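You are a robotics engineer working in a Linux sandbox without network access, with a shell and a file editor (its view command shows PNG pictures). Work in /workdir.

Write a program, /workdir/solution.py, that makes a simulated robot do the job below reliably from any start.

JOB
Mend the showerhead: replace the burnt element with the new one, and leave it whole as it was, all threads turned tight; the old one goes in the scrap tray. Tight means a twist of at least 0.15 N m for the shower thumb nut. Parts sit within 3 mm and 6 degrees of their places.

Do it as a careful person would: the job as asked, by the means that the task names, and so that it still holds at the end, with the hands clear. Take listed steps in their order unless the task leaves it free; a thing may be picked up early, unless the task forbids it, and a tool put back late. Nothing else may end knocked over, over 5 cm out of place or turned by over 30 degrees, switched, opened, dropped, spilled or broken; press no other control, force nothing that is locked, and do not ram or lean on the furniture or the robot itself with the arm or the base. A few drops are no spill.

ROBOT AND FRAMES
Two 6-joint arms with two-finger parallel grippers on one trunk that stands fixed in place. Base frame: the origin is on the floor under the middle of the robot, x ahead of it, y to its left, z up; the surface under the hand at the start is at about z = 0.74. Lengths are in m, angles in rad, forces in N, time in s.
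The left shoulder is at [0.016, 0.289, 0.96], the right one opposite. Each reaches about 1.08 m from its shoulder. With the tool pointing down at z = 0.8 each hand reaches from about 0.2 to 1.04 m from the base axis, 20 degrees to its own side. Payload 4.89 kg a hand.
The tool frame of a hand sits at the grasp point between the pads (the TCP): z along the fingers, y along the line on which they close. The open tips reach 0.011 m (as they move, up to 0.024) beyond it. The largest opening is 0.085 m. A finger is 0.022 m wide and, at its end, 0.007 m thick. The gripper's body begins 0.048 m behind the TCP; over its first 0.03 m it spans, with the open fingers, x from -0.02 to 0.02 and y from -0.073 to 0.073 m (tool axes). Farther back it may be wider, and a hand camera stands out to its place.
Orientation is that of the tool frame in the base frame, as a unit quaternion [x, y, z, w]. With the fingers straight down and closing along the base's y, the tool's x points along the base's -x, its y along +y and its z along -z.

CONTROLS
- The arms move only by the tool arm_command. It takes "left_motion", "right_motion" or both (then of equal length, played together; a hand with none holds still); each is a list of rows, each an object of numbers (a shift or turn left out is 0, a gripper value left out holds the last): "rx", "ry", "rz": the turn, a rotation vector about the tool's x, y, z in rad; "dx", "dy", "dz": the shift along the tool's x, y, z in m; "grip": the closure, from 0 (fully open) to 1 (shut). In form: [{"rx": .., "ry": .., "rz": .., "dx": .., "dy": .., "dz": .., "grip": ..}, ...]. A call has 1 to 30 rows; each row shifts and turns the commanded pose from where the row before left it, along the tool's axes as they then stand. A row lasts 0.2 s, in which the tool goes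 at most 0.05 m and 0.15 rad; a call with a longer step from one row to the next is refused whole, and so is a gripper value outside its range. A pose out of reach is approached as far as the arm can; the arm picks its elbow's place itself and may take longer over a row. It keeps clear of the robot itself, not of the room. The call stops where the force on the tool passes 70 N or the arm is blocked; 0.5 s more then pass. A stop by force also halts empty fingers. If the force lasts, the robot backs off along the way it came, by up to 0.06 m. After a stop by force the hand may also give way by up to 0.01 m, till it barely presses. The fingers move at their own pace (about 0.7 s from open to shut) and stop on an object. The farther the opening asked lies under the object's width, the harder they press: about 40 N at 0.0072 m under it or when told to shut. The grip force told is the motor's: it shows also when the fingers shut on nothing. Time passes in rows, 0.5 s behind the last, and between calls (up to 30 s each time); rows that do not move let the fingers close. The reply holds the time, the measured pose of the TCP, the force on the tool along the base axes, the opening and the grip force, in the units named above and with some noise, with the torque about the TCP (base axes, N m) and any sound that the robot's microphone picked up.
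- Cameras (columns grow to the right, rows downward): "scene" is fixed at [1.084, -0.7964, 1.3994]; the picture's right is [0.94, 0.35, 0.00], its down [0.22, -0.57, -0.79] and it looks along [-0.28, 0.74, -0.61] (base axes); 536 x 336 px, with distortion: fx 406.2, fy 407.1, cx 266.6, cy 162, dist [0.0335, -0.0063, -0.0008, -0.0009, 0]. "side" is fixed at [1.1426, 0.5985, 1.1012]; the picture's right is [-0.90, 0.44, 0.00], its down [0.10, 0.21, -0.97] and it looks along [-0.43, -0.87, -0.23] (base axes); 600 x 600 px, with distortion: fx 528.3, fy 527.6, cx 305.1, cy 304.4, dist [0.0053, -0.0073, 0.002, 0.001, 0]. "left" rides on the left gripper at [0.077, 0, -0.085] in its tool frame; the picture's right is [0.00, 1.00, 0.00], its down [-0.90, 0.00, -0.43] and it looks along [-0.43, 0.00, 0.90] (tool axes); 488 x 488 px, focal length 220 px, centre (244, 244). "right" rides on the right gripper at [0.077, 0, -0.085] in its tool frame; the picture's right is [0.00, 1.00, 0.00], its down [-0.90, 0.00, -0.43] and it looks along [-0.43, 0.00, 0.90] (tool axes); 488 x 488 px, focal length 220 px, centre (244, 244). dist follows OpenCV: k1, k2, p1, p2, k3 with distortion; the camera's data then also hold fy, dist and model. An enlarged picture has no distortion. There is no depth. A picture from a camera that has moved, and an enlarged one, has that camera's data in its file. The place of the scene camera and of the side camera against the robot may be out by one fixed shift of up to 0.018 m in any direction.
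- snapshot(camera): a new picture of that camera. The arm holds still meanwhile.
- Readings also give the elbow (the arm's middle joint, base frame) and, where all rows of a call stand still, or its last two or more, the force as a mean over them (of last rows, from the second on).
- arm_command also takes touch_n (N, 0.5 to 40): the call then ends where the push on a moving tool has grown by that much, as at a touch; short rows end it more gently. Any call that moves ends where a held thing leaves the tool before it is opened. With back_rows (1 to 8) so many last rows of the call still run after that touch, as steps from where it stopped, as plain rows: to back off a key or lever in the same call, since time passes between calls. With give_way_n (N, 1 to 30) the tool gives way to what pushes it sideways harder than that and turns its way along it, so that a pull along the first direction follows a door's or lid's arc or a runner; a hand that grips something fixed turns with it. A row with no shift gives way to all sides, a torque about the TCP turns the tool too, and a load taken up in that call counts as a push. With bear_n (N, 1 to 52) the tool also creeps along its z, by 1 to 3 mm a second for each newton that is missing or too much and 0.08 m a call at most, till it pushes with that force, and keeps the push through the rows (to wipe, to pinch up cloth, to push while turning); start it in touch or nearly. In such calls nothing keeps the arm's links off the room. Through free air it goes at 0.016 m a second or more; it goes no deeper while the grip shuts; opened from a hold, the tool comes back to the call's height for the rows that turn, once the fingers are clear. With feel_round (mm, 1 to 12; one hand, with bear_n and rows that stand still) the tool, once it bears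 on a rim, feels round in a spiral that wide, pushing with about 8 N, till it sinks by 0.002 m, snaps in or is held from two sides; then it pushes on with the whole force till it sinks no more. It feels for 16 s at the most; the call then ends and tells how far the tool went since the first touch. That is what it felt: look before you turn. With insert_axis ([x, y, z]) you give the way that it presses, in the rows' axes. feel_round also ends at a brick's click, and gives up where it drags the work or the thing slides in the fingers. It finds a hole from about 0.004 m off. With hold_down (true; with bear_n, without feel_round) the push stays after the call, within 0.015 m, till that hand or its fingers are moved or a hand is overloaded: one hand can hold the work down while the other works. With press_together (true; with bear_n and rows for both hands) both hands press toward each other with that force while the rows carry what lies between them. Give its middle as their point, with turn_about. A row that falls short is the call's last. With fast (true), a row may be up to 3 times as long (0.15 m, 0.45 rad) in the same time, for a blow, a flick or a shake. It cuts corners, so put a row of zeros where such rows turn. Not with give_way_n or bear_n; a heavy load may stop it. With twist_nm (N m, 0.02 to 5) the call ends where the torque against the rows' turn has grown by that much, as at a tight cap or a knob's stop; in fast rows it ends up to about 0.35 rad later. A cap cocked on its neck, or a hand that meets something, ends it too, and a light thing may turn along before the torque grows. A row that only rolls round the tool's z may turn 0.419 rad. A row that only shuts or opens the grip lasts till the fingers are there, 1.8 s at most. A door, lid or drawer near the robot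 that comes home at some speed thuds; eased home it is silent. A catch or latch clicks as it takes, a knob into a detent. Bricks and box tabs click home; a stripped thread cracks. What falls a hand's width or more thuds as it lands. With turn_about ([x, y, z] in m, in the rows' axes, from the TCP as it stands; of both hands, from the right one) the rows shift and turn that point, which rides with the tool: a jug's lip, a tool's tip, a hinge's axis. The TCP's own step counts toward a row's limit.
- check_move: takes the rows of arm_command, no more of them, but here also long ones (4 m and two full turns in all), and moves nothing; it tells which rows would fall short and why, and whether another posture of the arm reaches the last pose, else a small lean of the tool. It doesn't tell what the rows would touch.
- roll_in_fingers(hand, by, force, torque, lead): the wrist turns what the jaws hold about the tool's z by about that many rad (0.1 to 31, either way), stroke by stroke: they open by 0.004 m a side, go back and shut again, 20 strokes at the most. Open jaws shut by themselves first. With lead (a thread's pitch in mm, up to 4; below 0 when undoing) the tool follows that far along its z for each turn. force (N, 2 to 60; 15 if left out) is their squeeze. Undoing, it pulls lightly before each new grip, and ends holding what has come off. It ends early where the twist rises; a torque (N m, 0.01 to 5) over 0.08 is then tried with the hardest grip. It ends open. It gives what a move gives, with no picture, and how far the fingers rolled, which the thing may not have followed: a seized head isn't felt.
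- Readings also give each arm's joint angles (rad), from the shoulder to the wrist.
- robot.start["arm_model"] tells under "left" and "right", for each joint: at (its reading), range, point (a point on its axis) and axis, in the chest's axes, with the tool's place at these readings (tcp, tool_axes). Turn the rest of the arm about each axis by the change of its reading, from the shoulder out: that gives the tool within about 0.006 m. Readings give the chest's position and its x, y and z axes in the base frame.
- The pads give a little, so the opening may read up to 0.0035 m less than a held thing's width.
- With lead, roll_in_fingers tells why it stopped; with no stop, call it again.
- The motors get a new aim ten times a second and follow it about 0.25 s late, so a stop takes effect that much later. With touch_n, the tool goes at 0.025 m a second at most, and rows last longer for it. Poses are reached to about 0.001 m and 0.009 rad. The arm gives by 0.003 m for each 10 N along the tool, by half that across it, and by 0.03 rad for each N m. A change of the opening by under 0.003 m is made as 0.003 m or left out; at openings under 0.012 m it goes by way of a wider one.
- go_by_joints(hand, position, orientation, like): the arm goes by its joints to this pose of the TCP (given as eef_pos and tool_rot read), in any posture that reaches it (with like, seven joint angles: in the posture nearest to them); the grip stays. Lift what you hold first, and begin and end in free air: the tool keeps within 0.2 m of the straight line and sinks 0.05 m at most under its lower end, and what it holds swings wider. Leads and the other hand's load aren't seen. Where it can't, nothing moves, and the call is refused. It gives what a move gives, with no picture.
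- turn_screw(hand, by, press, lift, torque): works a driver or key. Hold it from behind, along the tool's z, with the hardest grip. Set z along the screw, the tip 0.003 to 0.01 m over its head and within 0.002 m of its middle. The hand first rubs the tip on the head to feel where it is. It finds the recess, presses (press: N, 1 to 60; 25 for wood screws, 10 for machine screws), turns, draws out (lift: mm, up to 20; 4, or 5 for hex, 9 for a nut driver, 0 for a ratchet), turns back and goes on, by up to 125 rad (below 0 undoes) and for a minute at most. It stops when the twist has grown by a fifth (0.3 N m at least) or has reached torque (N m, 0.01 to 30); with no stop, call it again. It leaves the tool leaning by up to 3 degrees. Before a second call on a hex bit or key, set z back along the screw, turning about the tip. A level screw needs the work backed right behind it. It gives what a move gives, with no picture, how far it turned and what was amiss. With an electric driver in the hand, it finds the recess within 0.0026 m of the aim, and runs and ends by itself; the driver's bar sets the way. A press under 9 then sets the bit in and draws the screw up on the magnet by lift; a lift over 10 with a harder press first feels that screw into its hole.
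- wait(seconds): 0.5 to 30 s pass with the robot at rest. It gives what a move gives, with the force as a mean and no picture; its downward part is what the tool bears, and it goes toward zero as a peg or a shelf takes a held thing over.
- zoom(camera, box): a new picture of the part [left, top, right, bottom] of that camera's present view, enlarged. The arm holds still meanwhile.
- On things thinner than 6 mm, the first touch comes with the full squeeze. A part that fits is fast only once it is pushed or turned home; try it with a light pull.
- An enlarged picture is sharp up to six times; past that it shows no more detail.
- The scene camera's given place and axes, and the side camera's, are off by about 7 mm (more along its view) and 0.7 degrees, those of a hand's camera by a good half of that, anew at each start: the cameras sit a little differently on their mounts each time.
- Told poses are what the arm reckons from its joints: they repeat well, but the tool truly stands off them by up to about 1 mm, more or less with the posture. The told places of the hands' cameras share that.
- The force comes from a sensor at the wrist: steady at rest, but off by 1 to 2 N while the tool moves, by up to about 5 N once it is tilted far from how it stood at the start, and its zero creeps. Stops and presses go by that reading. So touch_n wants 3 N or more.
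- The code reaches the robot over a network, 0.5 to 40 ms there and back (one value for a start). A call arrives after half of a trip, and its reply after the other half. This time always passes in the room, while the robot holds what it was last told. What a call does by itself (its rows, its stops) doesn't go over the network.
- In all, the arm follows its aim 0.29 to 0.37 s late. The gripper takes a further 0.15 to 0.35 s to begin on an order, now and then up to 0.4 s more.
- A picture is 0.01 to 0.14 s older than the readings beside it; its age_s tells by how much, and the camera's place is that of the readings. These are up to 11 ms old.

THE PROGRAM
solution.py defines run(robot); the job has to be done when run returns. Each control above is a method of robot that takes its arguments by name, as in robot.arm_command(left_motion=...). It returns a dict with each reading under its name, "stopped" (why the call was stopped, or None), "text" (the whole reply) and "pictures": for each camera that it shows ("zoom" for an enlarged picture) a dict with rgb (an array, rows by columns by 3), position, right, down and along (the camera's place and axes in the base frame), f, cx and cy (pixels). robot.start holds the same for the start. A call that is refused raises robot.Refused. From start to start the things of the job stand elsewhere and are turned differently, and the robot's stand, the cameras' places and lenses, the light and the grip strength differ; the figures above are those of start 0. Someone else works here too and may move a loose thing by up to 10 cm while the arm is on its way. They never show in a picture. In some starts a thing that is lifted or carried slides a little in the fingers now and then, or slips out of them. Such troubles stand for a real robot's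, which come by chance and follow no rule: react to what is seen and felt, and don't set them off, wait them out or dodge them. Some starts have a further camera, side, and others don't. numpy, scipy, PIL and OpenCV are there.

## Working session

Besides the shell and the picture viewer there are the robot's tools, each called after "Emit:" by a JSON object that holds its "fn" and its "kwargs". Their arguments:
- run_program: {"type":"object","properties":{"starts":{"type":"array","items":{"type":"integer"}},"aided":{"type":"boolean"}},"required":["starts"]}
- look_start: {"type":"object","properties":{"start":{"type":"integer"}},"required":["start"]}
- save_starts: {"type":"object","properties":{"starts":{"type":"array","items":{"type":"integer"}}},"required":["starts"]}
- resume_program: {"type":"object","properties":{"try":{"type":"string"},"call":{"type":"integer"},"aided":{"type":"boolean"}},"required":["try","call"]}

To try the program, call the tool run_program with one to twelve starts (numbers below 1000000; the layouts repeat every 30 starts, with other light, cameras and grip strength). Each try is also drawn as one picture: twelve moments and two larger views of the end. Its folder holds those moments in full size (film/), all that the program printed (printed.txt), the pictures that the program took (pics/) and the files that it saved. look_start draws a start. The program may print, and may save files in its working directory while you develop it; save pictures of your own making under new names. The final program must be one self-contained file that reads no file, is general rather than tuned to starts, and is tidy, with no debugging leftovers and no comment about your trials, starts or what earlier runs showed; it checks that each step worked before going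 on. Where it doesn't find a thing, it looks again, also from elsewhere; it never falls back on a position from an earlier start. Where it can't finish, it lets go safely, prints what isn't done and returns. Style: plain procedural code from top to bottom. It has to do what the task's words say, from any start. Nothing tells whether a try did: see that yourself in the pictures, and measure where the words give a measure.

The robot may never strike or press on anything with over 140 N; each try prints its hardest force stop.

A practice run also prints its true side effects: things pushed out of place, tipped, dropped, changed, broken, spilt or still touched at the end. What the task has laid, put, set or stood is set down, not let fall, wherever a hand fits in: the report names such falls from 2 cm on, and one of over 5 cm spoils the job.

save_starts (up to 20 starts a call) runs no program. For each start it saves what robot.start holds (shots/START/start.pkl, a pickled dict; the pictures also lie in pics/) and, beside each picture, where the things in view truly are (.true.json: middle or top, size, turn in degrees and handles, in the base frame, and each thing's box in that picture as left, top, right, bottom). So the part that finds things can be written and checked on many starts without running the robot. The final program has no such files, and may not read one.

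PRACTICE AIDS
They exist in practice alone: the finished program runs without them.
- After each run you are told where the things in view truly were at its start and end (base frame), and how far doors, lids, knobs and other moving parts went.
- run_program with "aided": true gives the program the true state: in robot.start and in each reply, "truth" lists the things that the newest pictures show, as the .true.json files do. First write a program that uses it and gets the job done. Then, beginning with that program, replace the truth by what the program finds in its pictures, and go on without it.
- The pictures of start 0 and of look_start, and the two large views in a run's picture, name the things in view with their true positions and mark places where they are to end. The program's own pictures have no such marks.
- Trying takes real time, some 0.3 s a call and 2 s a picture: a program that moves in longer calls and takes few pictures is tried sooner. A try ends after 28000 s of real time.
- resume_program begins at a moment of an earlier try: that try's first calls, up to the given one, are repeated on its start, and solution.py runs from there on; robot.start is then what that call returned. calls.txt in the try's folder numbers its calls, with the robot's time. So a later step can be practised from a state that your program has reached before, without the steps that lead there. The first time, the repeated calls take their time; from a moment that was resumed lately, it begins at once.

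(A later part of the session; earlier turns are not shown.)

Emit:
{"fn": "run_program", "kwargs": {"starts": [210,211,212,213,214,215,216,217,218,219,230,231], "aided": true}}

```text
start 210: the program ran to its end; ended at 1185 s after 795 calls; force stops 0; side effects: none; picture: runs/030_start210/film.png
truly, at the start (base frame, m): showerhead body middle [0.86, -0.097, 0.802], turned 105.0 degrees; new element middle [0.822, -0.428, 0.764], turned 159.0 degrees; spray rose middle [0.869, -0.133, 0.814], turned 105.0 degrees; red sealing washer middle [0.869, -0.133, 0.848], turned 105.0 degrees; shower thumb nut middle [0.869, -0.133, 0.859], turned 105.0 degrees; shower scrap top [0.735, 0.09, 0.752], turned 90.0 degrees; showerhead leaflet middle [0.548, -0.112, 0.873], turned 90.0 degrees; repair board middle [0.82, -0.2, 0.744], turned 90.0 degrees; scrap tray middle [0.735, 0.09, 0.759], turned 90.0 degrees
truly, at the end (base frame, m): showerhead body middle [0.86, -0.095, 0.802], turned 104.0 degrees; new element middle [0.87, -0.131, 0.794], turned 104.0 degrees; spray rose middle [0.869, -0.13, 0.814], turned 104.0 degrees; red sealing washer middle [0.87, -0.131, 0.848], turned 109.0 degrees; shower thumb nut middle [0.869, -0.131, 0.859], turned -8.0 degrees; burnt element middle [0.735, 0.092, 0.768], turned 112.0 degrees; shower scrap top [0.735, 0.091, 0.752], turned 90.0 degrees
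[266]  the spreader lost
[524]  the burnt element lost
[780]  the nut lost
[818]  the nut lost
end at 1184.7 calls 795

start 211: the program ran to its end; ended at 970 s after 665 calls; force stops 0; side effects: none; picture: runs/030_start211/film.png
truly, at the start (base frame, m): showerhead body middle [0.867, -0.155, 0.802], turned 110.0 degrees; new element middle [0.647, -0.348, 0.764], turned -20.0 degrees; spray rose middle [0.88, -0.19, 0.814], turned 110.0 degrees; red sealing washer middle [0.88, -0.19, 0.848], turned 110.0 degrees; shower thumb nut middle [0.88, -0.19, 0.859], turned 110.0 degrees; shower scrap top [0.695, 0.154, 0.752], turned 89.0 degrees; showerhead leaflet middle [0.503, -0.15, 0.873], turned 90.0 degrees; scrap tray middle [0.695, 0.154, 0.759], turned 89.0 degrees; repair board middle [0.776, -0.137, 0.744], turned 89.0 degrees
truly, at the end (base frame, m): showerhead body middle [0.87, -0.155, 0.802], turned 108.0 degrees; new element middle [0.883, -0.19, 0.794], turned -71.0 degrees; spray rose middle [0.882, -0.189, 0.814], turned 109.0 degrees; red sealing washer middle [0.882, -0.19, 0.848], turned 110.0 degrees; shower thumb nut middle [0.882, -0.19, 0.859], turned 81.0 degrees; burnt element middle [0.694, 0.154, 0.768], turned 68.0 degrees; shower scrap top [0.695, 0.154, 0.752], turned 89.0 degrees; showerhead leaflet middle [0.503, -0.15, 0.873], turned 90.0 degrees
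[148]  the nut lost
[345]  the burnt element lost
[399]  the fingers met something on their way to the burnt element
[581]  the rose lost
[674]  the rose lost
end at 969.7 calls 665

start 212: the program ran to its end; ended at 1516 s after 967 calls; force stops 0; side effects: none; picture: runs/030_start212/film.png
truly, at the start (base frame, m): showerhead body middle [0.769, -0.102, 0.802], turned 76.0 degrees; new element middle [0.745, -0.262, 0.764], turned 64.0 degrees; spray rose middle [0.76, -0.138, 0.814], turned 76.0 degrees; red sealing washer middle [0.76, -0.138, 0.848], turned 76.0 degrees; shower thumb nut middle [0.76, -0.138, 0.859], turned 76.0 degrees; shower scrap top [0.704, 0.242, 0.752], turned 90.0 degrees; showerhead leaflet middle [0.501, -0.074, 0.873], turned 91.0 degrees; scrap tray middle [0.704, 0.242, 0.759], turned 90.0 degrees
truly, at the end (base frame, m): showerhead body middle [0.769, -0.103, 0.802], turned 74.0 degrees; new element middle [0.759, -0.139, 0.794], turned 76.0 degrees; spray rose middle [0.759, -0.138, 0.814], turned 70.0 degrees; red sealing washer middle [0.759, -0.138, 0.848], turned -155.0 degrees; shower thumb nut middle [0.759, -0.138, 0.859], turned -141.0 degrees; burnt element middle [0.704, 0.248, 0.768], turned 68.0 degrees; shower scrap top [0.705, 0.242, 0.752], turned 90.0 degrees
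[298]  the burnt element lost
[651]  the chamber lost
[808]  the chamber lost
[1060]  the rose lost
[1132]  the washer is not seen on its seat
end at 1516.2 calls 967

start 213: the program ran to its end; ended at 826 s after 554 calls; force stops 0; side effects: none; picture: runs/030_start213/film.png
truly, at the start (base frame, m): showerhead body middle [0.863, -0.16, 0.802], turned 95.0 degrees; new element middle [0.754, -0.134, 0.764], turned -29.0 degrees; spray rose middle [0.866, -0.197, 0.814], turned 95.0 degrees; red sealing washer middle [0.866, -0.197, 0.848], turned 95.0 degrees; shower thumb nut middle [0.866, -0.197, 0.859], turned 95.0 degrees; shower scrap top [0.693, 0.204, 0.752], turned 90.0 degrees; showerhead leaflet middle [0.501, -0.085, 0.873], turned 89.0 degrees; scrap tray middle [0.693, 0.204, 0.759], turned 90.0 degrees
truly, at the end (base frame, m): showerhead body middle [0.868, -0.161, 0.802], turned 91.0 degrees; new element middle [0.869, -0.198, 0.794], turned -89.0 degrees; spray rose middle [0.869, -0.198, 0.814], turned 91.0 degrees; red sealing washer middle [0.869, -0.197, 0.848], turned 97.0 degrees; shower thumb nut middle [0.868, -0.198, 0.859], turned -132.0 degrees; burnt element middle [0.692, 0.206, 0.768], turned 113.0 degrees; shower scrap top [0.693, 0.204, 0.752], turned 90.0 degrees
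[203]  the rose lost
[277]  the chamber lost
[324]  the burnt element lost
[743]  the burnt element lost
end at 825.7 calls 554

start 214: the program ran to its end; ended at 936 s after 628 calls; force stops 0; side effects: none; picture: runs/030_start214/film.png
truly, at the start (base frame, m): showerhead body middle [0.73, -0.12, 0.802], turned 127.0 degrees; new element middle [0.737, -0.311, 0.764], turned -59.0 degrees; spray rose middle [0.753, -0.149, 0.814], turned 127.0 degrees; red sealing washer middle [0.753, -0.149, 0.848], turned 127.0 degrees; shower thumb nut middle [0.753, -0.149, 0.859], turned 127.0 degrees; shower scrap top [0.702, 0.143, 0.752], turned 89.0 degrees; showerhead leaflet middle [0.503, -0.15, 0.873], turned 90.0 degrees; scrap tray middle [0.702, 0.143, 0.759], turned 89.0 degrees; repair board middle [0.78, -0.149, 0.744], turned 89.0 degrees
truly, at the end (base frame, m): showerhead body middle [0.73, -0.12, 0.802], turned 125.0 degrees; new element middle [0.751, -0.15, 0.794], turned -56.0 degrees; spray rose middle [0.751, -0.149, 0.814], turned -63.0 degrees; red sealing washer middle [0.751, -0.15, 0.848], turned 115.0 degrees; shower thumb nut middle [0.751, -0.15, 0.859], turned -91.0 degrees; burnt element middle [0.7, 0.144, 0.768], turned 112.0 degrees; shower scrap top [0.702, 0.144, 0.752], turned 89.0 degrees; showerhead leaflet middle [0.503, -0.15, 0.873], turned 90.0 degrees
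[183]  the washer lost
[315]  the burnt element lost
[409]  the chamber lost
[516]  the rose lost
end at 935.8 calls 628

start 215: the program ran to its end; ended at 1172 s after 804 calls; force stops 0; side effects: none; picture: runs/030_start215/film.png
truly, at the start (base frame, m): showerhead body middle [0.768, -0.226, 0.802], turned 117.0 degrees; new element middle [0.713, -0.387, 0.764], turned -58.0 degrees; spray rose middle [0.785, -0.259, 0.814], turned 117.0 degrees; red sealing washer middle [0.785, -0.259, 0.848], turned 117.0 degrees; shower thumb nut middle [0.785, -0.259, 0.859], turned 117.0 degrees; shower scrap top [0.737, 0.055, 0.752], turned 91.0 degrees; showerhead leaflet middle [0.547, -0.217, 0.873], turned 91.0 degrees; scrap tray middle [0.737, 0.055, 0.759], turned 91.0 degrees
truly, at the end (base frame, m): showerhead body middle [0.769, -0.225, 0.802], turned 118.0 degrees; new element middle [0.786, -0.257, 0.794], turned -63.0 degrees; spray rose middle [0.786, -0.257, 0.814], turned 112.0 degrees; red sealing washer middle [0.787, -0.257, 0.848], turned 117.0 degrees; shower thumb nut middle [0.786, -0.258, 0.859], turned 12.0 degrees; burnt element middle [0.737, 0.056, 0.768], turned 113.0 degrees; shower scrap top [0.737, 0.056, 0.752], turned 91.0 degrees; showerhead leaflet middle [0.547, -0.217, 0.873], turned 91.0 degrees
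[150]  the nut lost
[220]  the rose lost
[361]  the rose lost
[542]  the spreader lost
[678]  the new element lost
[1090]  the nut does not get tight
end at 1171.9 calls 804

start 216: the program ran to its end; ended at 880 s after 604 calls; force stops 0; side effects: none; picture: runs/030_start216/film.png
truly, at the start (base frame, m): showerhead body middle [0.867, -0.078, 0.802], turned 114.0 degrees; new element middle [0.747, -0.158, 0.764], turned -106.0 degrees; spray rose middle [0.882, -0.112, 0.814], turned 114.0 degrees; red sealing washer middle [0.882, -0.112, 0.848], turned 114.0 degrees; shower thumb nut middle [0.882, -0.112, 0.859], turned 114.0 degrees; shower scrap top [0.693, 0.198, 0.752], turned 91.0 degrees; showerhead leaflet middle [0.5, -0.099, 0.873], turned 90.0 degrees; scrap tray middle [0.693, 0.198, 0.759], turned 91.0 degrees; repair board middle [0.784, -0.09, 0.744], turned 91.0 degrees
truly, at the end (base frame, m): showerhead body middle [0.852, -0.083, 0.802], turned 114.0 degrees; new element middle [0.867, -0.118, 0.794], turned -67.0 degrees; spray rose middle [0.867, -0.117, 0.814], turned 113.0 degrees; red sealing washer middle [0.867, -0.117, 0.848], turned 111.0 degrees; shower thumb nut middle [0.867, -0.117, 0.859], turned -103.0 degrees; burnt element middle [0.695, 0.198, 0.768], turned 112.0 degrees; shower scrap top [0.693, 0.198, 0.752], turned 91.0 degrees
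[215]  the rose lost
[492]  the rose lost
[518]  the rose lost
[543]  the rose lost
[605]  the washer lost
end at 880.1 calls 604

start 217: the program ran to its end; ended at 996 s after 649 calls; force stops 0; side effects: none; picture: runs/030_start217/film.png
truly, at the start (base frame, m): showerhead body middle [0.803, -0.143, 0.802], turned 107.0 degrees; new element middle [0.864, -0.402, 0.764], turned -154.0 degrees; spray rose middle [0.814, -0.178, 0.814], turned 107.0 degrees; red sealing washer middle [0.814, -0.178, 0.848], turned 107.0 degrees; shower thumb nut middle [0.814, -0.178, 0.859], turned 107.0 degrees; shower scrap top [0.739, 0.099, 0.752], turned 91.0 degrees; showerhead leaflet middle [0.553, -0.2, 0.873], turned 90.0 degrees; scrap tray middle [0.739, 0.099, 0.759], turned 91.0 degrees; red t-shirt middle [0.874, 0.358, 0.772], its own corners (two of the hem, then the upper outer ends) [[0.892, 0.366, 0.761], [0.871, 0.372, 0.741], [0.855, 0.297, 0.741], [0.849, 0.462, 0.747]], the middle of its top edge [0.811, 0.361, 0.741], 19% lying open; repair board middle [0.828, -0.19, 0.744], turned 91.0 degrees
truly, at the end (base frame, m): showerhead body middle [0.805, -0.143, 0.802], turned 108.0 degrees; new element middle [0.816, -0.178, 0.794], turned -70.0 degrees; spray rose middle [0.817, -0.177, 0.814], turned 112.0 degrees; red sealing washer middle [0.817, -0.178, 0.848], turned 100.0 degrees; shower thumb nut middle [0.817, -0.178, 0.859], turned -10.0 degrees; burnt element middle [0.739, 0.1, 0.768], turned 112.0 degrees; shower scrap top [0.739, 0.099, 0.752], turned 91.0 degrees; showerhead leaflet middle [0.553, -0.2, 0.873], turned 90.0 degrees
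[152]  the nut lost
[310]  the spreader lost
[526]  the chamber lost
[698]  the washer lost
end at 996.3 calls 649

start 218: the program ran to its end; ended at 900 s after 607 calls; force stops 0; side effects: none; picture: runs/030_start218/film.png
truly, at the start (base frame, m): showerhead body middle [0.852, -0.162, 0.802], turned 66.0 degrees; new element middle [0.719, -0.24, 0.764], turned 81.0 degrees; spray rose middle [0.837, -0.196, 0.814], turned 66.0 degrees; red sealing washer middle [0.837, -0.196, 0.848], turned 66.0 degrees; shower thumb nut middle [0.837, -0.196, 0.859], turned 66.0 degrees; shower scrap top [0.696, 0.038, 0.752], turned 90.0 degrees; showerhead leaflet middle [0.503, -0.25, 0.873], turned 90.0 degrees; scrap tray middle [0.696, 0.038, 0.759], turned 90.0 degrees; repair board middle [0.78, -0.253, 0.744], turned 90.0 degrees; red t-shirt middle [0.824, 0.307, 0.772], its own corners (two of the hem, then the upper outer ends) [[0.842, 0.316, 0.761], [0.821, 0.322, 0.741], [0.805, 0.247, 0.741], [0.8, 0.412, 0.747]], the middle of its top edge [0.762, 0.311, 0.741], 19% lying open
truly, at the end (base frame, m): showerhead body middle [0.852, -0.163, 0.802], turned 65.0 degrees; new element middle [0.836, -0.196, 0.794], turned 66.0 degrees; spray rose middle [0.836, -0.196, 0.814], turned 66.0 degrees; red sealing washer middle [0.835, -0.196, 0.848], turned 68.0 degrees; shower thumb nut middle [0.836, -0.196, 0.859], turned -159.0 degrees; burnt element middle [0.696, 0.039, 0.768], turned 67.0 degrees; shower scrap top [0.696, 0.038, 0.752], turned 90.0 degrees; showerhead leaflet middle [0.503, -0.25, 0.873], turned 90.0 degrees
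[229]  the spreader lost
[347]  the spreader lost
[420]  the burnt element lost
[618]  the washer lost
end at 900.1 calls 607

start 219: the program ran to its end; ended at 2623 s after 1233 calls; force stops 0; side effects: none; picture: runs/030_start219/film.png
truly, at the start (base frame, m): showerhead body middle [0.746, -0.085, 0.802], turned 121.0 degrees; new element middle [0.705, -0.31, 0.764], turned -128.0 degrees; spray rose middle [0.765, -0.116, 0.814], turned 121.0 degrees; red sealing washer middle [0.765, -0.116, 0.848], turned 121.0 degrees; shower thumb nut middle [0.765, -0.116, 0.859], turned 121.0 degrees; shower scrap top [0.694, 0.157, 0.752], turned 91.0 degrees; scrap tray middle [0.694, 0.157, 0.759], turned 91.0 degrees; showerhead leaflet middle [0.5, -0.175, 0.873], turned 89.0 degrees
truly, at the end (base frame, m): showerhead body middle [0.731, -0.09, 0.802], turned 100.0 degrees; new element middle [0.705, -0.31, 0.764], turned -128.0 degrees; heating chamber middle [0.738, -0.418, 0.768], turned 122.0 degrees; water spreader middle [0.854, -0.436, 0.752], turned 121.0 degrees; spray rose middle [0.832, -0.292, 0.78], turned 121.0 degrees; red sealing washer middle [0.774, 0.049, 0.75], turned 120.0 degrees; shower thumb nut middle [0.688, -0.236, 0.756], turned -18.0 degrees; burnt element middle [0.766, -0.095, 0.792], turned -118.0 degrees; shower scrap top [0.694, 0.157, 0.752], turned 91.0 degrees; showerhead leaflet middle [0.5, -0.175, 0.873], turned 89.0 degrees; repair board middle [0.786, -0.131, 0.744], turned 91.0 degrees
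[299]  the burnt element lost
[821]  the burnt element lost
[1114]  the burnt element lost
[1656]  the burnt element lost
[1930]  the burnt element lost
[2210]  the burnt element lost
[2488]  the burnt element lost
cut short
end at 2622.9 calls 1233

start 230: the program ran to its end; ended at 1404 s after 765 calls; force stops 0; side effects: none; picture: runs/030_start230/film.png
truly, at the start (base frame, m): showerhead body middle [0.775, -0.241, 0.802], turned 130.0 degrees; new element middle [0.813, -0.4, 0.764], turned 110.0 degrees; spray rose middle [0.799, -0.269, 0.814], turned 130.0 degrees; red sealing washer middle [0.799, -0.269, 0.848], turned 130.0 degrees; shower thumb nut middle [0.799, -0.269, 0.859], turned 130.0 degrees; shower scrap top [0.735, 0.09, 0.752], turned 90.0 degrees; scrap tray middle [0.735, 0.09, 0.759], turned 90.0 degrees; showerhead leaflet middle [0.546, -0.197, 0.873], turned 90.0 degrees
truly, at the end (base frame, m): showerhead body middle [0.779, -0.241, 0.802], turned 128.0 degrees; new element middle [0.801, -0.269, 0.794], turned 127.0 degrees; spray rose middle [0.801, -0.27, 0.814], turned 127.0 degrees; red sealing washer middle [0.802, -0.27, 0.848], turned 125.0 degrees; shower thumb nut middle [0.801, -0.27, 0.859], turned -97.0 degrees; burnt element middle [0.736, 0.091, 0.768], turned 67.0 degrees; shower scrap top [0.735, 0.09, 0.752], turned 90.0 degrees; showerhead leaflet middle [0.539, -0.199, 0.873], turned 89.0 degrees
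[270]  the chamber lost
[311]  the burnt element lost
[912]  the new element lost
[1026]  the spreader lost
[1135]  the washer lost
end at 1403.6 calls 765

start 231: the program ran to its end; ended at 1358 s after 821 calls; force stops 0; side effects: none; picture: runs/030_start231/film.png
truly, at the start (base frame, m): showerhead body middle [0.859, -0.175, 0.802], turned 58.0 degrees; new element middle [0.825, -0.357, 0.764], turned -73.0 degrees; spray rose middle [0.839, -0.207, 0.814], turned 58.0 degrees; red sealing washer middle [0.839, -0.207, 0.848], turned 58.0 degrees; shower thumb nut middle [0.839, -0.207, 0.859], turned 58.0 degrees; shower scrap top [0.739, 0.115, 0.752], turned 90.0 degrees; showerhead leaflet middle [0.548, -0.175, 0.873], turned 90.0 degrees; scrap tray middle [0.739, 0.115, 0.759], turned 90.0 degrees
truly, at the end (base frame, m): showerhead body middle [0.861, -0.177, 0.802], turned 52.0 degrees; new element middle [0.838, -0.206, 0.794], turned -128.0 degrees; spray rose middle [0.838, -0.206, 0.814], turned 53.0 degrees; red sealing washer middle [0.839, -0.206, 0.848], turned 67.0 degrees; shower thumb nut middle [0.839, -0.206, 0.859], turned 68.0 degrees; burnt element middle [0.739, 0.116, 0.768], turned 68.0 degrees; shower scrap top [0.739, 0.116, 0.752], turned 90.0 degrees; showerhead leaflet middle [0.548, -0.175, 0.873], turned 90.0 degrees
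[232]  the spreader lost
[530]  the nut lost
[664]  the nut lost
end at 1357.5 calls 821
```

```bash
cd /workdir; grep -n "##\|anyhow\|candidates" runs/030_start219/log.txt | cut -c1-200 | sed -n 8,90p
```

```text
144: 216.0 ## done: take off the rose
167: 246.5 ## done: take off the spreader
190: 277.2 ## done: take off the chamber
205: 297.4 ## forced drop burnt element
207: 299.2 ##  the burnt element lost
218: 314.5    candidates burnt element [690.4 204.4] [721.4 -38.5] [ 736.4 -117.1]* [ 739.3 -424.7]*
234: 334.0    candidates burnt element [712.5 -34.9] [ 849.2 -436.1]* [ 739.5 -419.6]* [ 737.8 -133.3]* [782.7 -60.2]*
253: 357.5    candidates burnt element [722.6 -36.2] [ 848.5 -428. ]* [724.5 205. ] [ 723.4 -117.6]* [ 778.2 -142.1]*
272: 383.4    candidates burnt element [690.  204.5] [720.6 -38.4] [ 736.8 -117.8]* [ 739.  -424.6]*
281: 395.3 c283   anyhow burnt element q 0.15 mid [771.4 -80.3 790. ] tilt 106 err [-0.6 -0.3 -0. ] tilt 94 t 43
290: 436.1 c295   anyhow burnt element q 0.03 mid [ 710.2 -428.8  845. ] tilt 91 err [ -61.8 -348.8   55. ] tilt 94 t 47
299: 476.8 c307   anyhow burnt element q 0.21 mid [771.  -80.  790.8] tilt 93 err [-1.   0.   0.8] tilt 94 t 58
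308: 517.0 c319   anyhow burnt element q 0.04 mid [703.1 196.8 754.1] tilt 92 err [-68.9 276.8 -35.9] tilt 94 t 54
317: 557.1 c331   anyhow burnt element q 0.13 mid [696.4 -71.2 742.7] tilt 69 err [-75.6   8.8 -47.3] tilt 94 t 57
321: 592.1    candidates burnt element [715.7 -34.3] [ 849.5 -436.3]* [ 739.8 -419.8]* [ 739.  -134.2]* [782.9 -60.4]*
330: 603.5 c347   anyhow burnt element q 0.03 mid [ 854.9 -467.2  857.2] tilt 84 err [  82.9 -387.2   67.2] tilt 94 t 55
339: 644.0 c359   anyhow burnt element q 0.05 mid [ 738.4 -105.4  861.6] tilt 89 err [-33.6 -25.4  71.6] tilt 94 t 44
348: 683.9 c371   anyhow burnt element q 0.20 mid [771.3 -80.1 788.3] tilt 93 err [-0.7 -0.1 -1.7] tilt 94 t 52
352: 718.7    candidates burnt element [721.6 -36.4] [ 848.4 -428.4]* [725.  204.3] [ 723.9 -117.8]* [ 740.5 -427.5]*
361: 730.5 c387   anyhow burnt element q 0.06 mid [ 732.8 -101.7  856.6] tilt 90 err [-39.2 -21.7  66.6] tilt 94 t 48
370: 770.6 c399   anyhow burnt element q 0.04 mid [703.  196.9 754.3] tilt 90 err [-69.  276.9 -35.7] tilt 94 t 58
381: 821.4 ##  the burnt element lost
395: 839.9    candidates body [ 721.2 -121.4]* [ 734.8 -402.7]*
406: 852.7    candidates burnt element [742.6 -24. ]* [690.1 203.7] [ 738.9 -424.5]* [ 726.7 -119.1]*
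422: 874.9    candidates burnt element [728.5  -8.9]* [ 849.3 -436.1]* [ 739.7 -419.6]* [ 717.3 -122. ]* [ 687.  -238.2]*
441: 900.5    candidates burnt element [742.5 -26.9]* [ 848.6 -428.1]* [725.4 205. ] [ 713.9 -122.6]* [ 740.2 -426.9]*
460: 929.3    candidates burnt element [742.1 -23.8]* [690.2 204.2] [ 739. -425.]* [ 726.3 -118.9]*
469: 941.0 c502   anyhow burnt element q 0.09 mid [722.1 -10.4 767.5] tilt 80 err [-49.9  73.6 -23.5] tilt 98 t 59
478: 983.9 c514   anyhow burnt element q 0.04 mid [ 713.3 -428.8  844.3] tilt 100 err [ -58.7 -344.8   53.3] tilt 98 t 47
487:1024.5 c526   anyhow burnt element q 0.05 mid [ 736.8 -102.4  847.1] tilt 89 err [-35.2 -18.4  56.1] tilt 98 t 46
496:1064.2 c538   anyhow burnt element q 0.33 mid [772.  -83.5 790.5] tilt 100 err [-0.   0.5 -0.5] tilt 98 t 51
506:1114.1 ##  the burnt element lost
523:1135.1    candidates burnt element [742.3 -26.2]* [690.4 204.3] [ 739.4 -424.9]* [ 724.3 -121.4]*
539:1159.3    candidates burnt element [727.6  -8.3]* [ 849.3 -436.1]* [ 739.8 -419.4]* [ 717.5 -125.7]* [ 687.  -237.4]*
558:1182.9    candidates burnt element [741.2 -27.6]* [ 848.7 -427.9]* [725.4 205. ] [ 713.5 -125.9]* [ 740.6 -427. ]*
577:1212.9    candidates burnt element [743.4 -26.4]* [691.9 203.7] [ 739.1 -424.9]* [ 722.7 -121.8]*
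586:1226.4 c632   anyhow burnt element q 0.08 mid [721.6 -12.3 767.8] tilt 83 err [-48.4  73.7 -23.2] tilt 99 t 57
595:1268.4 c644   anyhow burnt element q 0.02 mid [ 723.4 -428.7  786.4] tilt 92 err [ -46.6 -342.7   -4.6] tilt 99 t 49
604:1310.7 c656   anyhow burnt element q 0.05 mid [ 736.4 -104.8  844. ] tilt 89 err [-33.6 -18.8  53. ] tilt 99 t 45
613:1350.6 c668   anyhow burnt element q 0.28 mid [771.  -85.5 790. ] tilt 103 err [ 1.   0.5 -1. ] tilt 99 t 50
622:1389.9 c680   anyhow burnt element q 0.26 mid [770.5 -85.  790.6] tilt 98 err [ 0.5  1.  -0.4] tilt 99 t 56
631:1430.2 c692   anyhow burnt element q 0.05 mid [703.1 196.7 755. ] tilt 91 err [-66.9 282.7 -36. ] tilt 99 t 60
635:1465.7    candidates burnt element [728.2  -8.2]* [ 849.3 -436. ]* [ 740.  -419.4]* [ 717.  -123.5]* [ 687.  -238.2]*
644:1477.4 c708   anyhow burnt element q 0.09 mid [720.7  -9.7 773.9] tilt 89 err [-49.3  76.3 -17.1] tilt 99 t 44
653:1520.3 c720   anyhow burnt element q 0.03 mid [ 852.4 -436.9  745. ] tilt 173 err [  82.4 -350.9  -46. ] tilt 99 t 41
662:1560.1 c732   anyhow burnt element q 0.10 mid [ 676.6 -233.8  752.4] tilt 124 err [ -93.4 -147.8  -38.6] tilt 99 t 44
666:1595.0    candidates burnt element [742.4 -27.5]* [ 848.4 -428.3]* [724.3 204.9] [ 713.5 -126.7]* [ 740.2 -427.6]*
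675:1606.2 c748   anyhow burnt element q 0.04 mid [689.1 231.6 746.1] tilt 74 err [-80.9 317.6 -44.9] tilt 99 t 42
685:1655.8 ##  the burnt element lost
702:1676.2    candidates burnt element [741.4 -25.9]* [690.2 203.9] [ 738.7 -425. ]* [ 719.6 -124. ]*
718:1697.6    candidates burnt element [728.3 -11. ]* [ 849.2 -436.1]* [ 739.6 -419.6]* [ 717.4 -128.1]* [ 686.8 -238.6]*
737:1720.3    candidates burnt element [741.  -26.5]* [ 848.4 -428.3]* [724.5 205. ] [ 740.1 -427.5]* [ 713.  -129.6]*
756:1747.9    candidates burnt element [741.2 -24.9]* [690.8 204.2] [ 739.  -424.5]* [ 718.8 -123.4]*
765:1759.3 c842   anyhow burnt element q 0.08 mid [721.  -13.7 767.6] tilt 83 err [-48.   74.3 -24.4] tilt 101 t 48
774:1800.4 c854   anyhow burnt element q 0.03 mid [ 709.6 -428.7  845.8] tilt 88 err [ -59.4 -340.7   53.8] tilt 101 t 51
783:1840.8 c866   anyhow burnt element q 0.04 mid [ 732.5 -106.6  844. ] tilt 89 err [-36.5 -18.6  52. ] tilt 101 t 50
792:1880.5 c878   anyhow burnt element q 0.33 mid [768.9 -87.5 791.2] tilt 102 err [-0.1  0.5 -0.8] tilt 101 t 52
802:1930.3 ##  the burnt element lost
819:1951.9    candidates burnt element [740.7 -26.5]* [690.4 203.8] [ 738.8 -424.9]* [ 718.9 -126.7]*
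835:1974.2    candidates burnt element [720.1 -22.7]* [ 849.3 -436. ]* [ 739.6 -419.7]* [ 716.5 -129.7]* [ 686.4 -238. ]*
854:1997.7    candidates burnt element [739.5 -26.1]* [ 848.5 -428.2]* [725.4 204.2] [ 740.3 -426.9]* [ 712.8 -131.7]*
873:2026.8    candidates burnt element [741.4 -25.6]* [690.  204.5] [ 739.3 -424.8]* [ 718.8 -126.6]*
882:2038.7 c972   anyhow burnt element q 0.08 mid [720.1 -15.8 767.6] tilt 83 err [-47.9  74.2 -24.4] tilt 101 t 62
891:2079.8 c984   anyhow burnt element q 0.03 mid [ 713.7 -429.1  842. ] tilt 101 err [ -54.3 -339.1   50. ] tilt 101 t 50
900:2120.2 c996   anyhow burnt element q 0.05 mid [758.6 -92.4 767.1] tilt 107 err [ -9.4  -2.4 -24.9] tilt 101 t 47
909:2160.1 c1008   anyhow burnt element q 0.32 mid [767.7 -89.7 790.8] tilt 102 err [-0.3  0.3 -1.2] tilt 101 t 51
919:2209.8 ##  the burnt element lost
936:2230.9    candidates burnt element [690.2 203.8] [736.5 -24.4]* [ 739.  -425.1]* [ 715.1 -128.4]*
952:2254.0    candidates burnt element [720.3 -24.1]* [ 849.5 -436.3]* [ 740.  -419.9]* [ 716.1 -132. ]* [ 688.1 -238.5]*
971:2276.2    candidates burnt element [737.  -24.9]* [ 848.4 -427.8]* [724.3 205. ] [ 740.2 -427. ]* [ 712.6 -132.9]*
990:2305.4    candidates burnt element [690.5 204.1] [740.1 -25.5]* [ 738.8 -425. ]* [ 716.6 -128.4]*
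999:2317.1 c1102   anyhow burnt element q 0.08 mid [719.3 -17.7 767.8] tilt 81 err [-47.7  74.3 -24.2] tilt 101 t 35
1008:2358.3 c1114   anyhow burnt element q 0.02 mid [ 704.2 -427.3  833.9] tilt 98 err [ -62.8 -335.3   41.9] tilt 101 t 32
1017:2398.7 c1126   anyhow burnt element q 0.06 mid [753.  -96.2 829.4] tilt 109 err [-14.   -4.2  37.4] tilt 101 t 32
1026:2438.4 c1138   anyhow burnt element q 0.33 mid [766.6 -91.9 791.6] tilt 102 err [-0.4  0.1 -0.4] tilt 101 t 32
1036:2488.0 ##  the burnt element lost
1053:2508.6    candidates burnt element [690.4 203.6] [727.1 -36.8]* [ 738.8 -424.9]* [ 715.3 -130.5]*
1069:2528.6    candidates burnt element [720.  -25.8]* [ 849.  -436.5]* [ 739.7 -419.8]* [ 715.5 -133.5]* [ 686.7 -237.9]*
1088:2550.9    candidates burnt element [727.5 -37.5]* [ 848.5 -427.9]* [724.4 205. ] [ 740.1 -426.8]* [ 712.5 -134.8]*
1107:2578.4    candidates burnt element [690.6 203.8] [727.3 -36.9]* [ 738.8 -425. ]* [ 714.9 -130.4]*
1116:2590.1 c1232   anyhow burnt element q 0.09 mid [719.3 -21.3 764.8] tilt 84 err [-46.7  73.7 -27.2] tilt 101 t 41
```

```bash
cd /workdir; grep -n "done: fit the nut" -A105 runs/030_start215/log.txt | cut -c1-150
```

```text
671: 955.1 ## done: fit the nut
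672- 956.4 c685 arm 3 r [ 786.2 -257.8  903.5] [-90.    0.1] F [-0.1  0.5  0.2] Mz 0.01 gap 0.048 f 0.0
673- 957.4 c686 go_ 0 r [ 786.5 -258.3  902. ] [-90.    0.1] F [0.1 0.5 0.2] Mz 0.01 gap 0.048 f 0.1
674- 957.4 c687   fit rose q 0.82 [ 785.1 -258.5  780.9] moved [-1.2 -0.  -0. ] yaw 21.6 tilt 0.0 err [ 0.1 -0.5 -1.1] yaw 112 tilt 0 t 0.1
675- 958.5 c688 arm 1 r [ 786.4 -258.3  902. ] [-90.    0.1] F [0.  0.8 0.2] Mz 0.0 gap 0.048 f 0.0
676- 961.6 c689 arm 12 r [ 784.9 -258.5  902. ] [162.5   0.1] F [0.5 0.9 0.1] Mz 0.0 gap 0.048 f 0.0
677- 962.5 c690 go_ 0 r [ 784.9 -258.5  902. ] [162.4   0.1] F [0.5 0.9 0.2] Mz 0.0 gap 0.048 f 0.1
678- 963.4 c691 arm 1 r [ 785.3 -258.5  895.7] [162.4   0.1] F [0.3 0.6 1. ] Mz 0.02 gap 0.048 f 0.1
679- 965.0 c692 arm 4 touch_n r [ 785.1 -258.4  879.6] [162.4   0.1] F [0.4 0.8 1. ] Mz 0.02 gap 0.048 f 0.1
680- 966.3 c693 arm 1 r [ 785.  -258.8  879.6] [162.4   0.2] F [ 0.  -0.6  1.1] Mz 0.01 gap 0.0296 f 30.2
681- 967.4 c694 arm 2 r [ 785.  -258.9  879.5] [162.4   0.2] F [-1.5 -0.3  8.5] Mz 0.02 gap 0.0296 f 30.3
682- 974.1 c695 arm 30 twist_nm r [ 786. -259.  879.] [-9.2 -0.3] F [ 0.1 -2.5  8.1] Mz 0.03 gap 0.0296 f 29.7
683- 980.0 c696 arm 26 twist_nm r [ 785.  -258.9  878.4] [-158.1   -0.1] F [ 0.7 -2.1  5.6] Mz 0.03 gap 0.0296 f 30.0
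684- 984.4 c697 arm 16 r [ 785.  -258.3  879.5] [162.6  -0.1] F [ 0.3  0.6 -0.4] Mz 0.01 gap 0.0387 f 0.1
685- 985.9 c698 arm 2 r [ 784.9 -258.6  878.9] [162.5  -0.1] F [-0.3 -0.8  0.9] Mz 0.01 gap 0.03 f 30.1
686- 987.0 c699 arm 2 r [ 784.9 -258.7  878.9] [162.5  -0. ] F [-2.  -0.4 10. ] Mz 0.0 gap 0.03 f 29.5
687- 995.3 c700 arm 30 twist_nm r [ 785.9 -258.8  878.3] [-9.2 -0.3] F [ 1.  -1.5  8. ] Mz 0.05 gap 0.0296 f 29.9
688-1001.2 c701 arm 26 twist_nm r [ 784.8 -258.8  877.4] [-158.2   -0. ] F [-1.2  0.1  8. ] Mz 0.02 gap 0.0296 f 29.9
689-1005.6 c702 arm 16 r [ 784.9 -258.3  877.9] [162.4  -0.1] F [0.3 1.  0.4] Mz 0.02 gap 0.0387 f 0.2
690-1007.1 c703 arm 2 r [ 785.1 -258.5  878.4] [162.4  -0.1] F [ 0.1 -0.9  0.4] Mz 0.02 gap 0.03 f 30.5
691-1008.2 c704 arm 2 r [ 785.1 -258.5  878.3] [162.4  -0. ] F [-1.9 -0.4 10.1] Mz 0.0 gap 0.03 f 29.5
692-1015.3 c705 arm 30 twist_nm r [ 785.7 -258.8  877.6] [-9.2 -0.4] F [ 1.7 -1.2  7.7] Mz 0.04 gap 0.03 f 29.6
693-1021.2 c706 arm 26 twist_nm r [ 784.9 -258.7  877. ] [-158.2   -0.1] F [-1.2  0.3  7.7] Mz 0.05 gap 0.03 f 29.4
694-1025.5 c707 arm 16 r [ 785.1 -258.5  878.4] [162.6  -0.1] F [ 0.5  0.3 -0.1] Mz 0.01 gap 0.0387 f 0.1
695-1027.1 c708 arm 2 r [ 785.1 -258.6  877.3] [162.9  -0.1] F [ 0.5 -0.4  1.5] Mz 0.02 gap 0.03 f 29.6
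696-1028.2 c709 arm 2 r [ 785.1 -258.6  877.3] [162.9  -0.1] F [-1.5 -0.6 10.5] Mz 0.02 gap 0.03 f 29.9
697-1034.9 c710 arm 30 twist_nm r [ 785.7 -258.9  876.4] [-9.1 -0.3] F [ 3.8 -0.3  8.3] Mz 0.02 gap 0.03 f 29.7
698-1040.8 c711 arm 26 twist_nm r [ 784.9 -258.9  876.2] [-158.3   -0. ] F [-0.5  0.7  9.1] Mz 0.03 gap 0.03 f 30.1
699-1045.2 c712 arm 16 r [ 785.3 -258.   876.9] [162.8  -0. ] F [0.4 0.6 0.1] Mz 0.01 gap 0.0387 f 0.0
700-1046.9 c713 arm 2 r [ 785.  -258.4  876.1] [162.8  -0. ] F [-0.5 -0.4  0.5] Mz 0.02 gap 0.0296 f 30.1
701-1048.0 c714 arm 2 r [ 784.9 -258.5  876. ] [162.8   0.1] F [-2.  -0.7 10.1] Mz 0.03 gap 0.0296 f 30.2
702-1054.4 c715 arm 30 twist_nm r [ 785.7 -258.4  875.5] [ 4.4 -0.3] F [0.9 0.  1.7] Mz -0.07 gap 0.0296 f 30.5 stopped in row 29 (right hand): the to
703-1055.5 c716 arm 2 r [ 785.7 -258.4  875.5] [ 4.8 -0.6] F [-0.9  0.2  8.3] Mz -0.02 gap 0.0296 f 30.4
704-1056.7 c717 arm 2 r [ 785.7 -258.4  875.5] [ 2.7 -0.5] F [-1.3  0.   8.2] Mz 0.1 gap 0.0296 f 30.1
705-1057.8 c718 arm 2 r [ 785.8 -258.4  875.5] [ 0.5 -0.5] F [-1.5 -0.3  8.3] Mz 0.11 gap 0.0296 f 29.9
706-1058.9 c719 arm 2 r [ 785.8 -258.5  875.5] [-1.9 -0.6] F [-1.4 -0.6  8.5] Mz 0.14 gap 0.0296 f 29.8
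707-1060.0 c720 arm 2 r [ 785.8 -258.5  875.5] [-3.9 -0.6] F [-1.7 -0.4  8.2] Mz 0.16 gap 0.0296 f 29.5
708-1061.1 c721 arm 2 r [ 785.8 -258.5  875.5] [-6.3 -0.6] F [-1.6 -0.3  8.2] Mz 0.16 gap 0.0296 f 30.0
709-1062.2 c722 arm 2 r [ 785.9 -258.4  875.5] [-8.5 -0.6] F [-1.9 -0.9  8.5] Mz 0.18 gap 0.0296 f 29.4
710-1063.4 c723 arm 2 r [ 785.9 -258.5  875.4] [-11.   -0.6] F [-1.7 -0.1  8.3] Mz 0.22 gap 0.0296 f 29.4
711-1064.5 c724 arm 2 r [ 785.9 -258.5  875.4] [-13.2  -0.7] F [-1.8 -0.1  8.5] Mz 0.23 gap 0.0296 f 30.0
712-1065.6 c725 arm 2 r [ 786.  -258.5  875.4] [-15.5  -0.6] F [-1.7  0.2  8.9] Mz 0.28 gap 0.0296 f 29.7
713-1066.7 c726 arm 2 r [ 786.  -258.5  875.4] [-17.6  -0.7] F [-2.2  0.4  8.4] Mz 0.24 gap 0.0296 f 30.0
714-1067.8 c727 arm 2 r [ 786.1 -258.5  875.3] [-19.9  -0.7] F [-1.6 -0.1  8.8] Mz 0.28 gap 0.0296 f 30.1
715-1069.0 c728 arm 2 r [ 786.2 -258.6  875.1] [-22.3  -0.5] F [-1.  -0.5  8.6] Mz 0.26 gap 0.0296 f 30.1
716-1070.1 c729 arm 2 r [ 786.5 -258.8  874.6] [-24.7  -0.7] F [-1.2 -0.4  8.5] Mz 0.27 gap 0.0296 f 29.8
717-1071.2 c730 arm 2 r [ 786.5 -258.9  874.4] [-27.   -0.5] F [-0.2 -2.3  8.3] Mz 0.29 gap 0.03 f 29.6
718-1072.3 c731 arm 2 r [ 786.3 -258.8  874.2] [-29.2  -0.7] F [ 0.1 -1.8  6.4] Mz 0.25 gap 0.03 f 29.8
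719-1073.2 c732 arm 1 r [ 786.3 -258.8  874.2] [-29.4  -0.6] F [-2.3 -0.1 10.9] Mz 0.14 gap 0.03 f 29.8
720-1074.3 c733 arm 2 r [ 786.4 -259.2  874.1] [-31.6  -0.6] F [-0.7 -1.6  9.8] Mz 0.24 gap 0.03 f 29.9
721-1075.5 c734 arm 2 r [ 786.4 -259.2  873.7] [-33.8  -0.5] F [-0.6 -1.9 10. ] Mz 0.18 gap 0.03 f 29.6
722-1076.6 c735 arm 2 r [ 786.4 -258.8  873.3] [-36.5  -0.5] F [-0.1 -2.3  7.9] Mz 0.18 gap 0.03 f 30.1
723-1077.5 c736 arm 1 r [ 786.4 -258.8  873.3] [-36.6  -0.5] F [-0.4 -1.9 10. ] Mz 0.12 gap 0.03 f 30.0
724-1078.6 c737 arm 2 r [ 786.3 -258.8  873. ] [-38.6  -0.5] F [-0.7 -1.9  9.8] Mz 0.17 gap 0.03 f 30.3
725-1079.7 c738 arm 2 r [ 786.5 -259.1  872.7] [-41.   -0.8] F [-0.4 -2.  10.2] Mz 0.13 gap 0.0296 f 29.8
726-1081.0 c739 arm 2 r [ 786.5 -259.1  872.3] [-43.5  -0.5] F [ 0.4 -1.8  8.4] Mz 0.12 gap 0.0296 f 29.9
727-1082.1 c740 arm 2 r [ 786.3 -259.   872.1] [-45.4  -0.3] F [-0.3 -1.7  8.1] Mz 0.17 gap 0.0296 f 30.0
728-1083.2 c741 arm 2 r [ 786.3 -259.1  871.9] [-48.   -0.7] F [ 0.6 -1.8  8.3] Mz 0.18 gap 0.0296 f 29.8
729-1084.3 c742 arm 2 r [ 786.3 -259.1  871.6] [-50.3  -0.6] F [-1.7 -0.6  7.7] Mz 0.18 gap 0.0296 f 29.4
730-1085.2 c743 arm 1 r [ 786.3 -259.1  871.6] [-50.4  -0.6] F [-1.5 -0.3  8. ] Mz 0.13 gap 0.0296 f 30.1
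731-1086.2 c744 arm 1 r [ 786.3 -259.1  871.6] [-50.6  -0.6] F [-2.  -0.5 10. ] Mz 0.06 gap 0.0296 f 29.7
732-1087.3 c745 arm 2 r [ 786.4 -258.7  871.2] [-52.5  -0.3] F [-0.4 -1.8 10.6] Mz 0.16 gap 0.0296 f 29.4
733-1088.4 c746 arm 2 r [ 786.4 -258.5  871. ] [-54.7  -0.2] F [-2.7 -0.2  9.9] Mz 0.2 gap 0.0296 f 29.9
734-1089.6 c747 arm 2 r [ 786.3 -258.3  870.8] [-56.9  -0.4] F [-2.5  0.  11.1] Mz 0.21 gap 0.0296 f 29.8
735-1089.6 ##  the nut does not get tight
736-1090.6 c748 arm 1 r [ 786.7 -258.3  870.9] [-56.9  -0.8] F [-1.8  0.5  0.9] Mz 0.04 gap 0.0296 f 29.3
737-1092.0 c749 arm 1 r [ 786.6 -258.3  870.9] [-56.9  -0.8] F [0.2 0.4 0.3] Mz 0.01 gap 0.048 f 0.1
738-1092.9 c750 arm 1 r [ 786.9 -258.5  901.9] [-56.9  -0.7] F [0.6 0.5 0.3] Mz 0.0 gap 0.048 f 0.1
739-1094.6 c751 arm 5 r [ 785.7 -258.6  901.8] [-89.9  -0. ] F [0.5 0.3 0.2] Mz 0.0 gap 0.048 f 0.0
740-1095.5 c752 go_ 0 r [ 784.9 -259.2  901.8] [-89.8   0. ] F [0.5 0.5 0.4] Mz 0.01 gap 0.048 f 0.1
741-1095.5 c753   fit rose q 0.81 [ 786.  -257.3  780.9] moved [ 0.9  1.2 -0. ] yaw 20.6 tilt 0.0 err [-0.  -0.3 -1.1] yaw 111 tilt 0 t 0.1
742-1096.6 c754 arm 1 r [ 784.9 -258.9  902. ] [-89.8   0. ] F [0.4 0.6 0.5] Mz 0.01 gap 0.048 f 0.1
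743-1099.8 c755 arm 12 r [ 786.1 -257.2  902. ] [162.8   0.2] F [0.6 0.  0.3] Mz 0.02 gap 0.048 f 0.1
744-1100.8 c756 go_ 0 r [ 786.  -257.1  902. ] [162.8   0.2] F [0.2 0.  0.2] Mz 0.02 gap 0.048 f 0.0
745-1101.7 c757 arm 1 r [ 786.3 -257.1  896. ] [162.8   0.2] F [0.5 0.3 0.8] Mz 0.02 gap 0.048 f 0.1
746-1103.2 c758 arm 4 touch_n r [ 786.1 -257.   880. ] [162.8   0.2] F [0.1 0.4 0.7] Mz 0.01 gap 0.048 f 0.1
747-1104.7 c759 arm 1 r [ 786.1 -257.5  880.2] [162.8   0.2] F [ 0.6 -1.8  1.1] Mz 0.01 gap 0.03 f 29.9
748-1105.8 c760 arm 2 r [ 785.9 -258.   879.8] [162.8   0.2] F [-2.2 -1.8  7.7] Mz 0.01 gap 0.03 f 29.5
749-1106.8 c761 arm 1 r [ 785.8 -258.   879.7] [162.8   0.3] F [-1.3 -0.7  9.8] Mz 0.03 gap 0.03 f 30.0
750-1107.6 c762 arm 30 twist_nm r [ 785.8 -257.3  878.9] [161.6   0.2] F [1.  0.7 0.7] Mz 0.03 gap 0.03 f 29.6 stopped in row 2 (right hand): the torq
751-1108.7 c763 arm 2 r [ 785.8 -257.7  878.9] [162.5   0.2] F [-1.7  0.7  8.1] Mz 0.04 gap 0.03 f 29.7
752-1109.8 c764 arm 2 r [ 786.  -257.7  878.7] [160.8   0.4] F [-1.2  0.5  8.4] Mz 0.3 gap 0.03 f 30.2
753-1111.0 c765 arm 2 r [ 786.1 -257.7  878.7] [160.4   0.4] F [0.3 0.4 0.9] Mz 0.16 gap 0.03 f 29.6
754-1112.3 c766 arm 1 r [ 786.  -257.7  878.8] [160.4   0.4] F [0.3 0.4 0.8] Mz 0.04 gap 0.0484 f 0.0
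755-1113.2 c767 arm 1 r [ 786.2 -258.   902.6] [160.4   0.5] F [ 0.3  0.4 -0.1] Mz 0.01 gap 0.0484 f 0.1
756-1113.2 ## done: tighten the nut
757-1116.1 c768 arm 11 r [ 786.1 -258.   902.7] [-89.1  -0.2] F [0.4 0.5 0. ] Mz 0.03 gap 0.0484 f 0.2
758-1117.0 c769 go_ 0 r [ 785.8 -258.1  901.7] [-90.    0.1] F [0.4 0.2 0.5] Mz 0.02 gap 0.0484 f 0.0
759-1117.0 c770   fit rose q 0.81 [ 786.5 -257.5  780.9] moved [ 0.5 -0.2 -0. ] yaw 22.2 tilt 0.0 err [ 0.5 -0.5 -1.1] yaw 112 tilt 0 t 0.0
760-1117.0 c771   fit nut q 0.70 [ 786.7 -258.1  849.9] moved [ 0.3 -0.6  0. ] yaw -2.7 tilt 0.0 err [ 0.7 -0.1 -1.1] yaw 12 tilt 0 t 0.2
761-1118.9 c772 arm 1 r [ 785.8 -258.   901.9] [-90.    0.1] F [0.4 0.3 0.2] Mz 0.02 gap 0.0 f 24.4
762-1119.9 c773 go_ 0 r [ 786.2 -257.5  910.5] [-90.    0.1] F [ 0.6  0.2 -0.2] Mz 0.02 gap 0.0 f 24.2
763-1123.0 c774 arm 18 touch_n r [ 786.1 -257.4  890.3] [-90.    0.1] F [0.1 0.4 1.6] Mz 0.03 gap 0.0 f 24.5 stopped in row 13 (right hand): the force
764-1124.2 c775 arm 8 touch_n r [ 786.1 -257.4  890.3] [-90.    0.1] F [0.  0.2 1.9] Mz 0.03 gap 0.0 f 24.0 stopped in row 3 (right hand): the force o
765-1126.3 c776 arm 2 r [ 786.  -257.1  901.9] [-90.    0.1] F [0.4 0.2 0. ] Mz 0.0 gap 0.0852 f 0.0
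766-1126.3 ## done: check that it is whole
767-1127.3 c777 arm 1 r [ 786.  -257.1  901.9] [-90.    0.1] F [ 0.3  0.  -0.1] Mz 0.0 gap 0.0852 f 0.2
768-1130.4 c778 arm 12 r [ 759.5 -150.2 1155.7] [0.1 0.1] F [0.3 0.3 0. ] Mz 0.01 gap 0.0852 f 0.1
769-1131.3 c779 go_ 0 r [ 759.6 -150.  1157.1] [-0.   0.1] F [ 0.6  0.3 -0.1] Mz 0.01 gap 0.0852 f 0.0
770-1134.5 c781 arm 12 r [714.7 -83.1 902.9] [-90.2   0.1] F [0.9 0.4 0.6] Mz 0.03 gap 0.0852 f 0.1
771-1135.5 c782 go_ 0 r [714.9 -83.2 902.4] [-90.    0.1] F [0.8 0.3 0.6] Mz 0.03 gap 0.0852 f 0.0
772-1135.5 c783   fit burnt element q 0.62 [715.  -82.7 746.9] moved [0.5 0.4 0. ] yaw -69.7 tilt 0.0 err [ 1.   0.3 -1.1] yaw 112 tilt 0 t 0.5
773-1138.0 c784 arm 1 r [714.6 -83.1 901.8] [-90.    0.1] F [0.7 0.3 0.5] Mz 0.02 gap 0.0408 f 0.1
774-1138.9 c785 arm 1 r [714.6 -83.1 901.8] [-92.1   0.1] F [0.9 0.2 0.4] Mz 0.01 gap 0.0408 f 0.1
775-1139.8 c786 go_ 0 r [714.7 -83.1 901.8] [-92.1   0.1] F [0.8 0.4 0.2] Mz 0.01 gap 0.0408 f 0.0
776-1141.2 c787 arm 3 r [715.  -82.9 805.9] [-92.1   0.2] F [0.9 0.4 0.3] Mz 0.01 gap 0.0408 f 0.0
```

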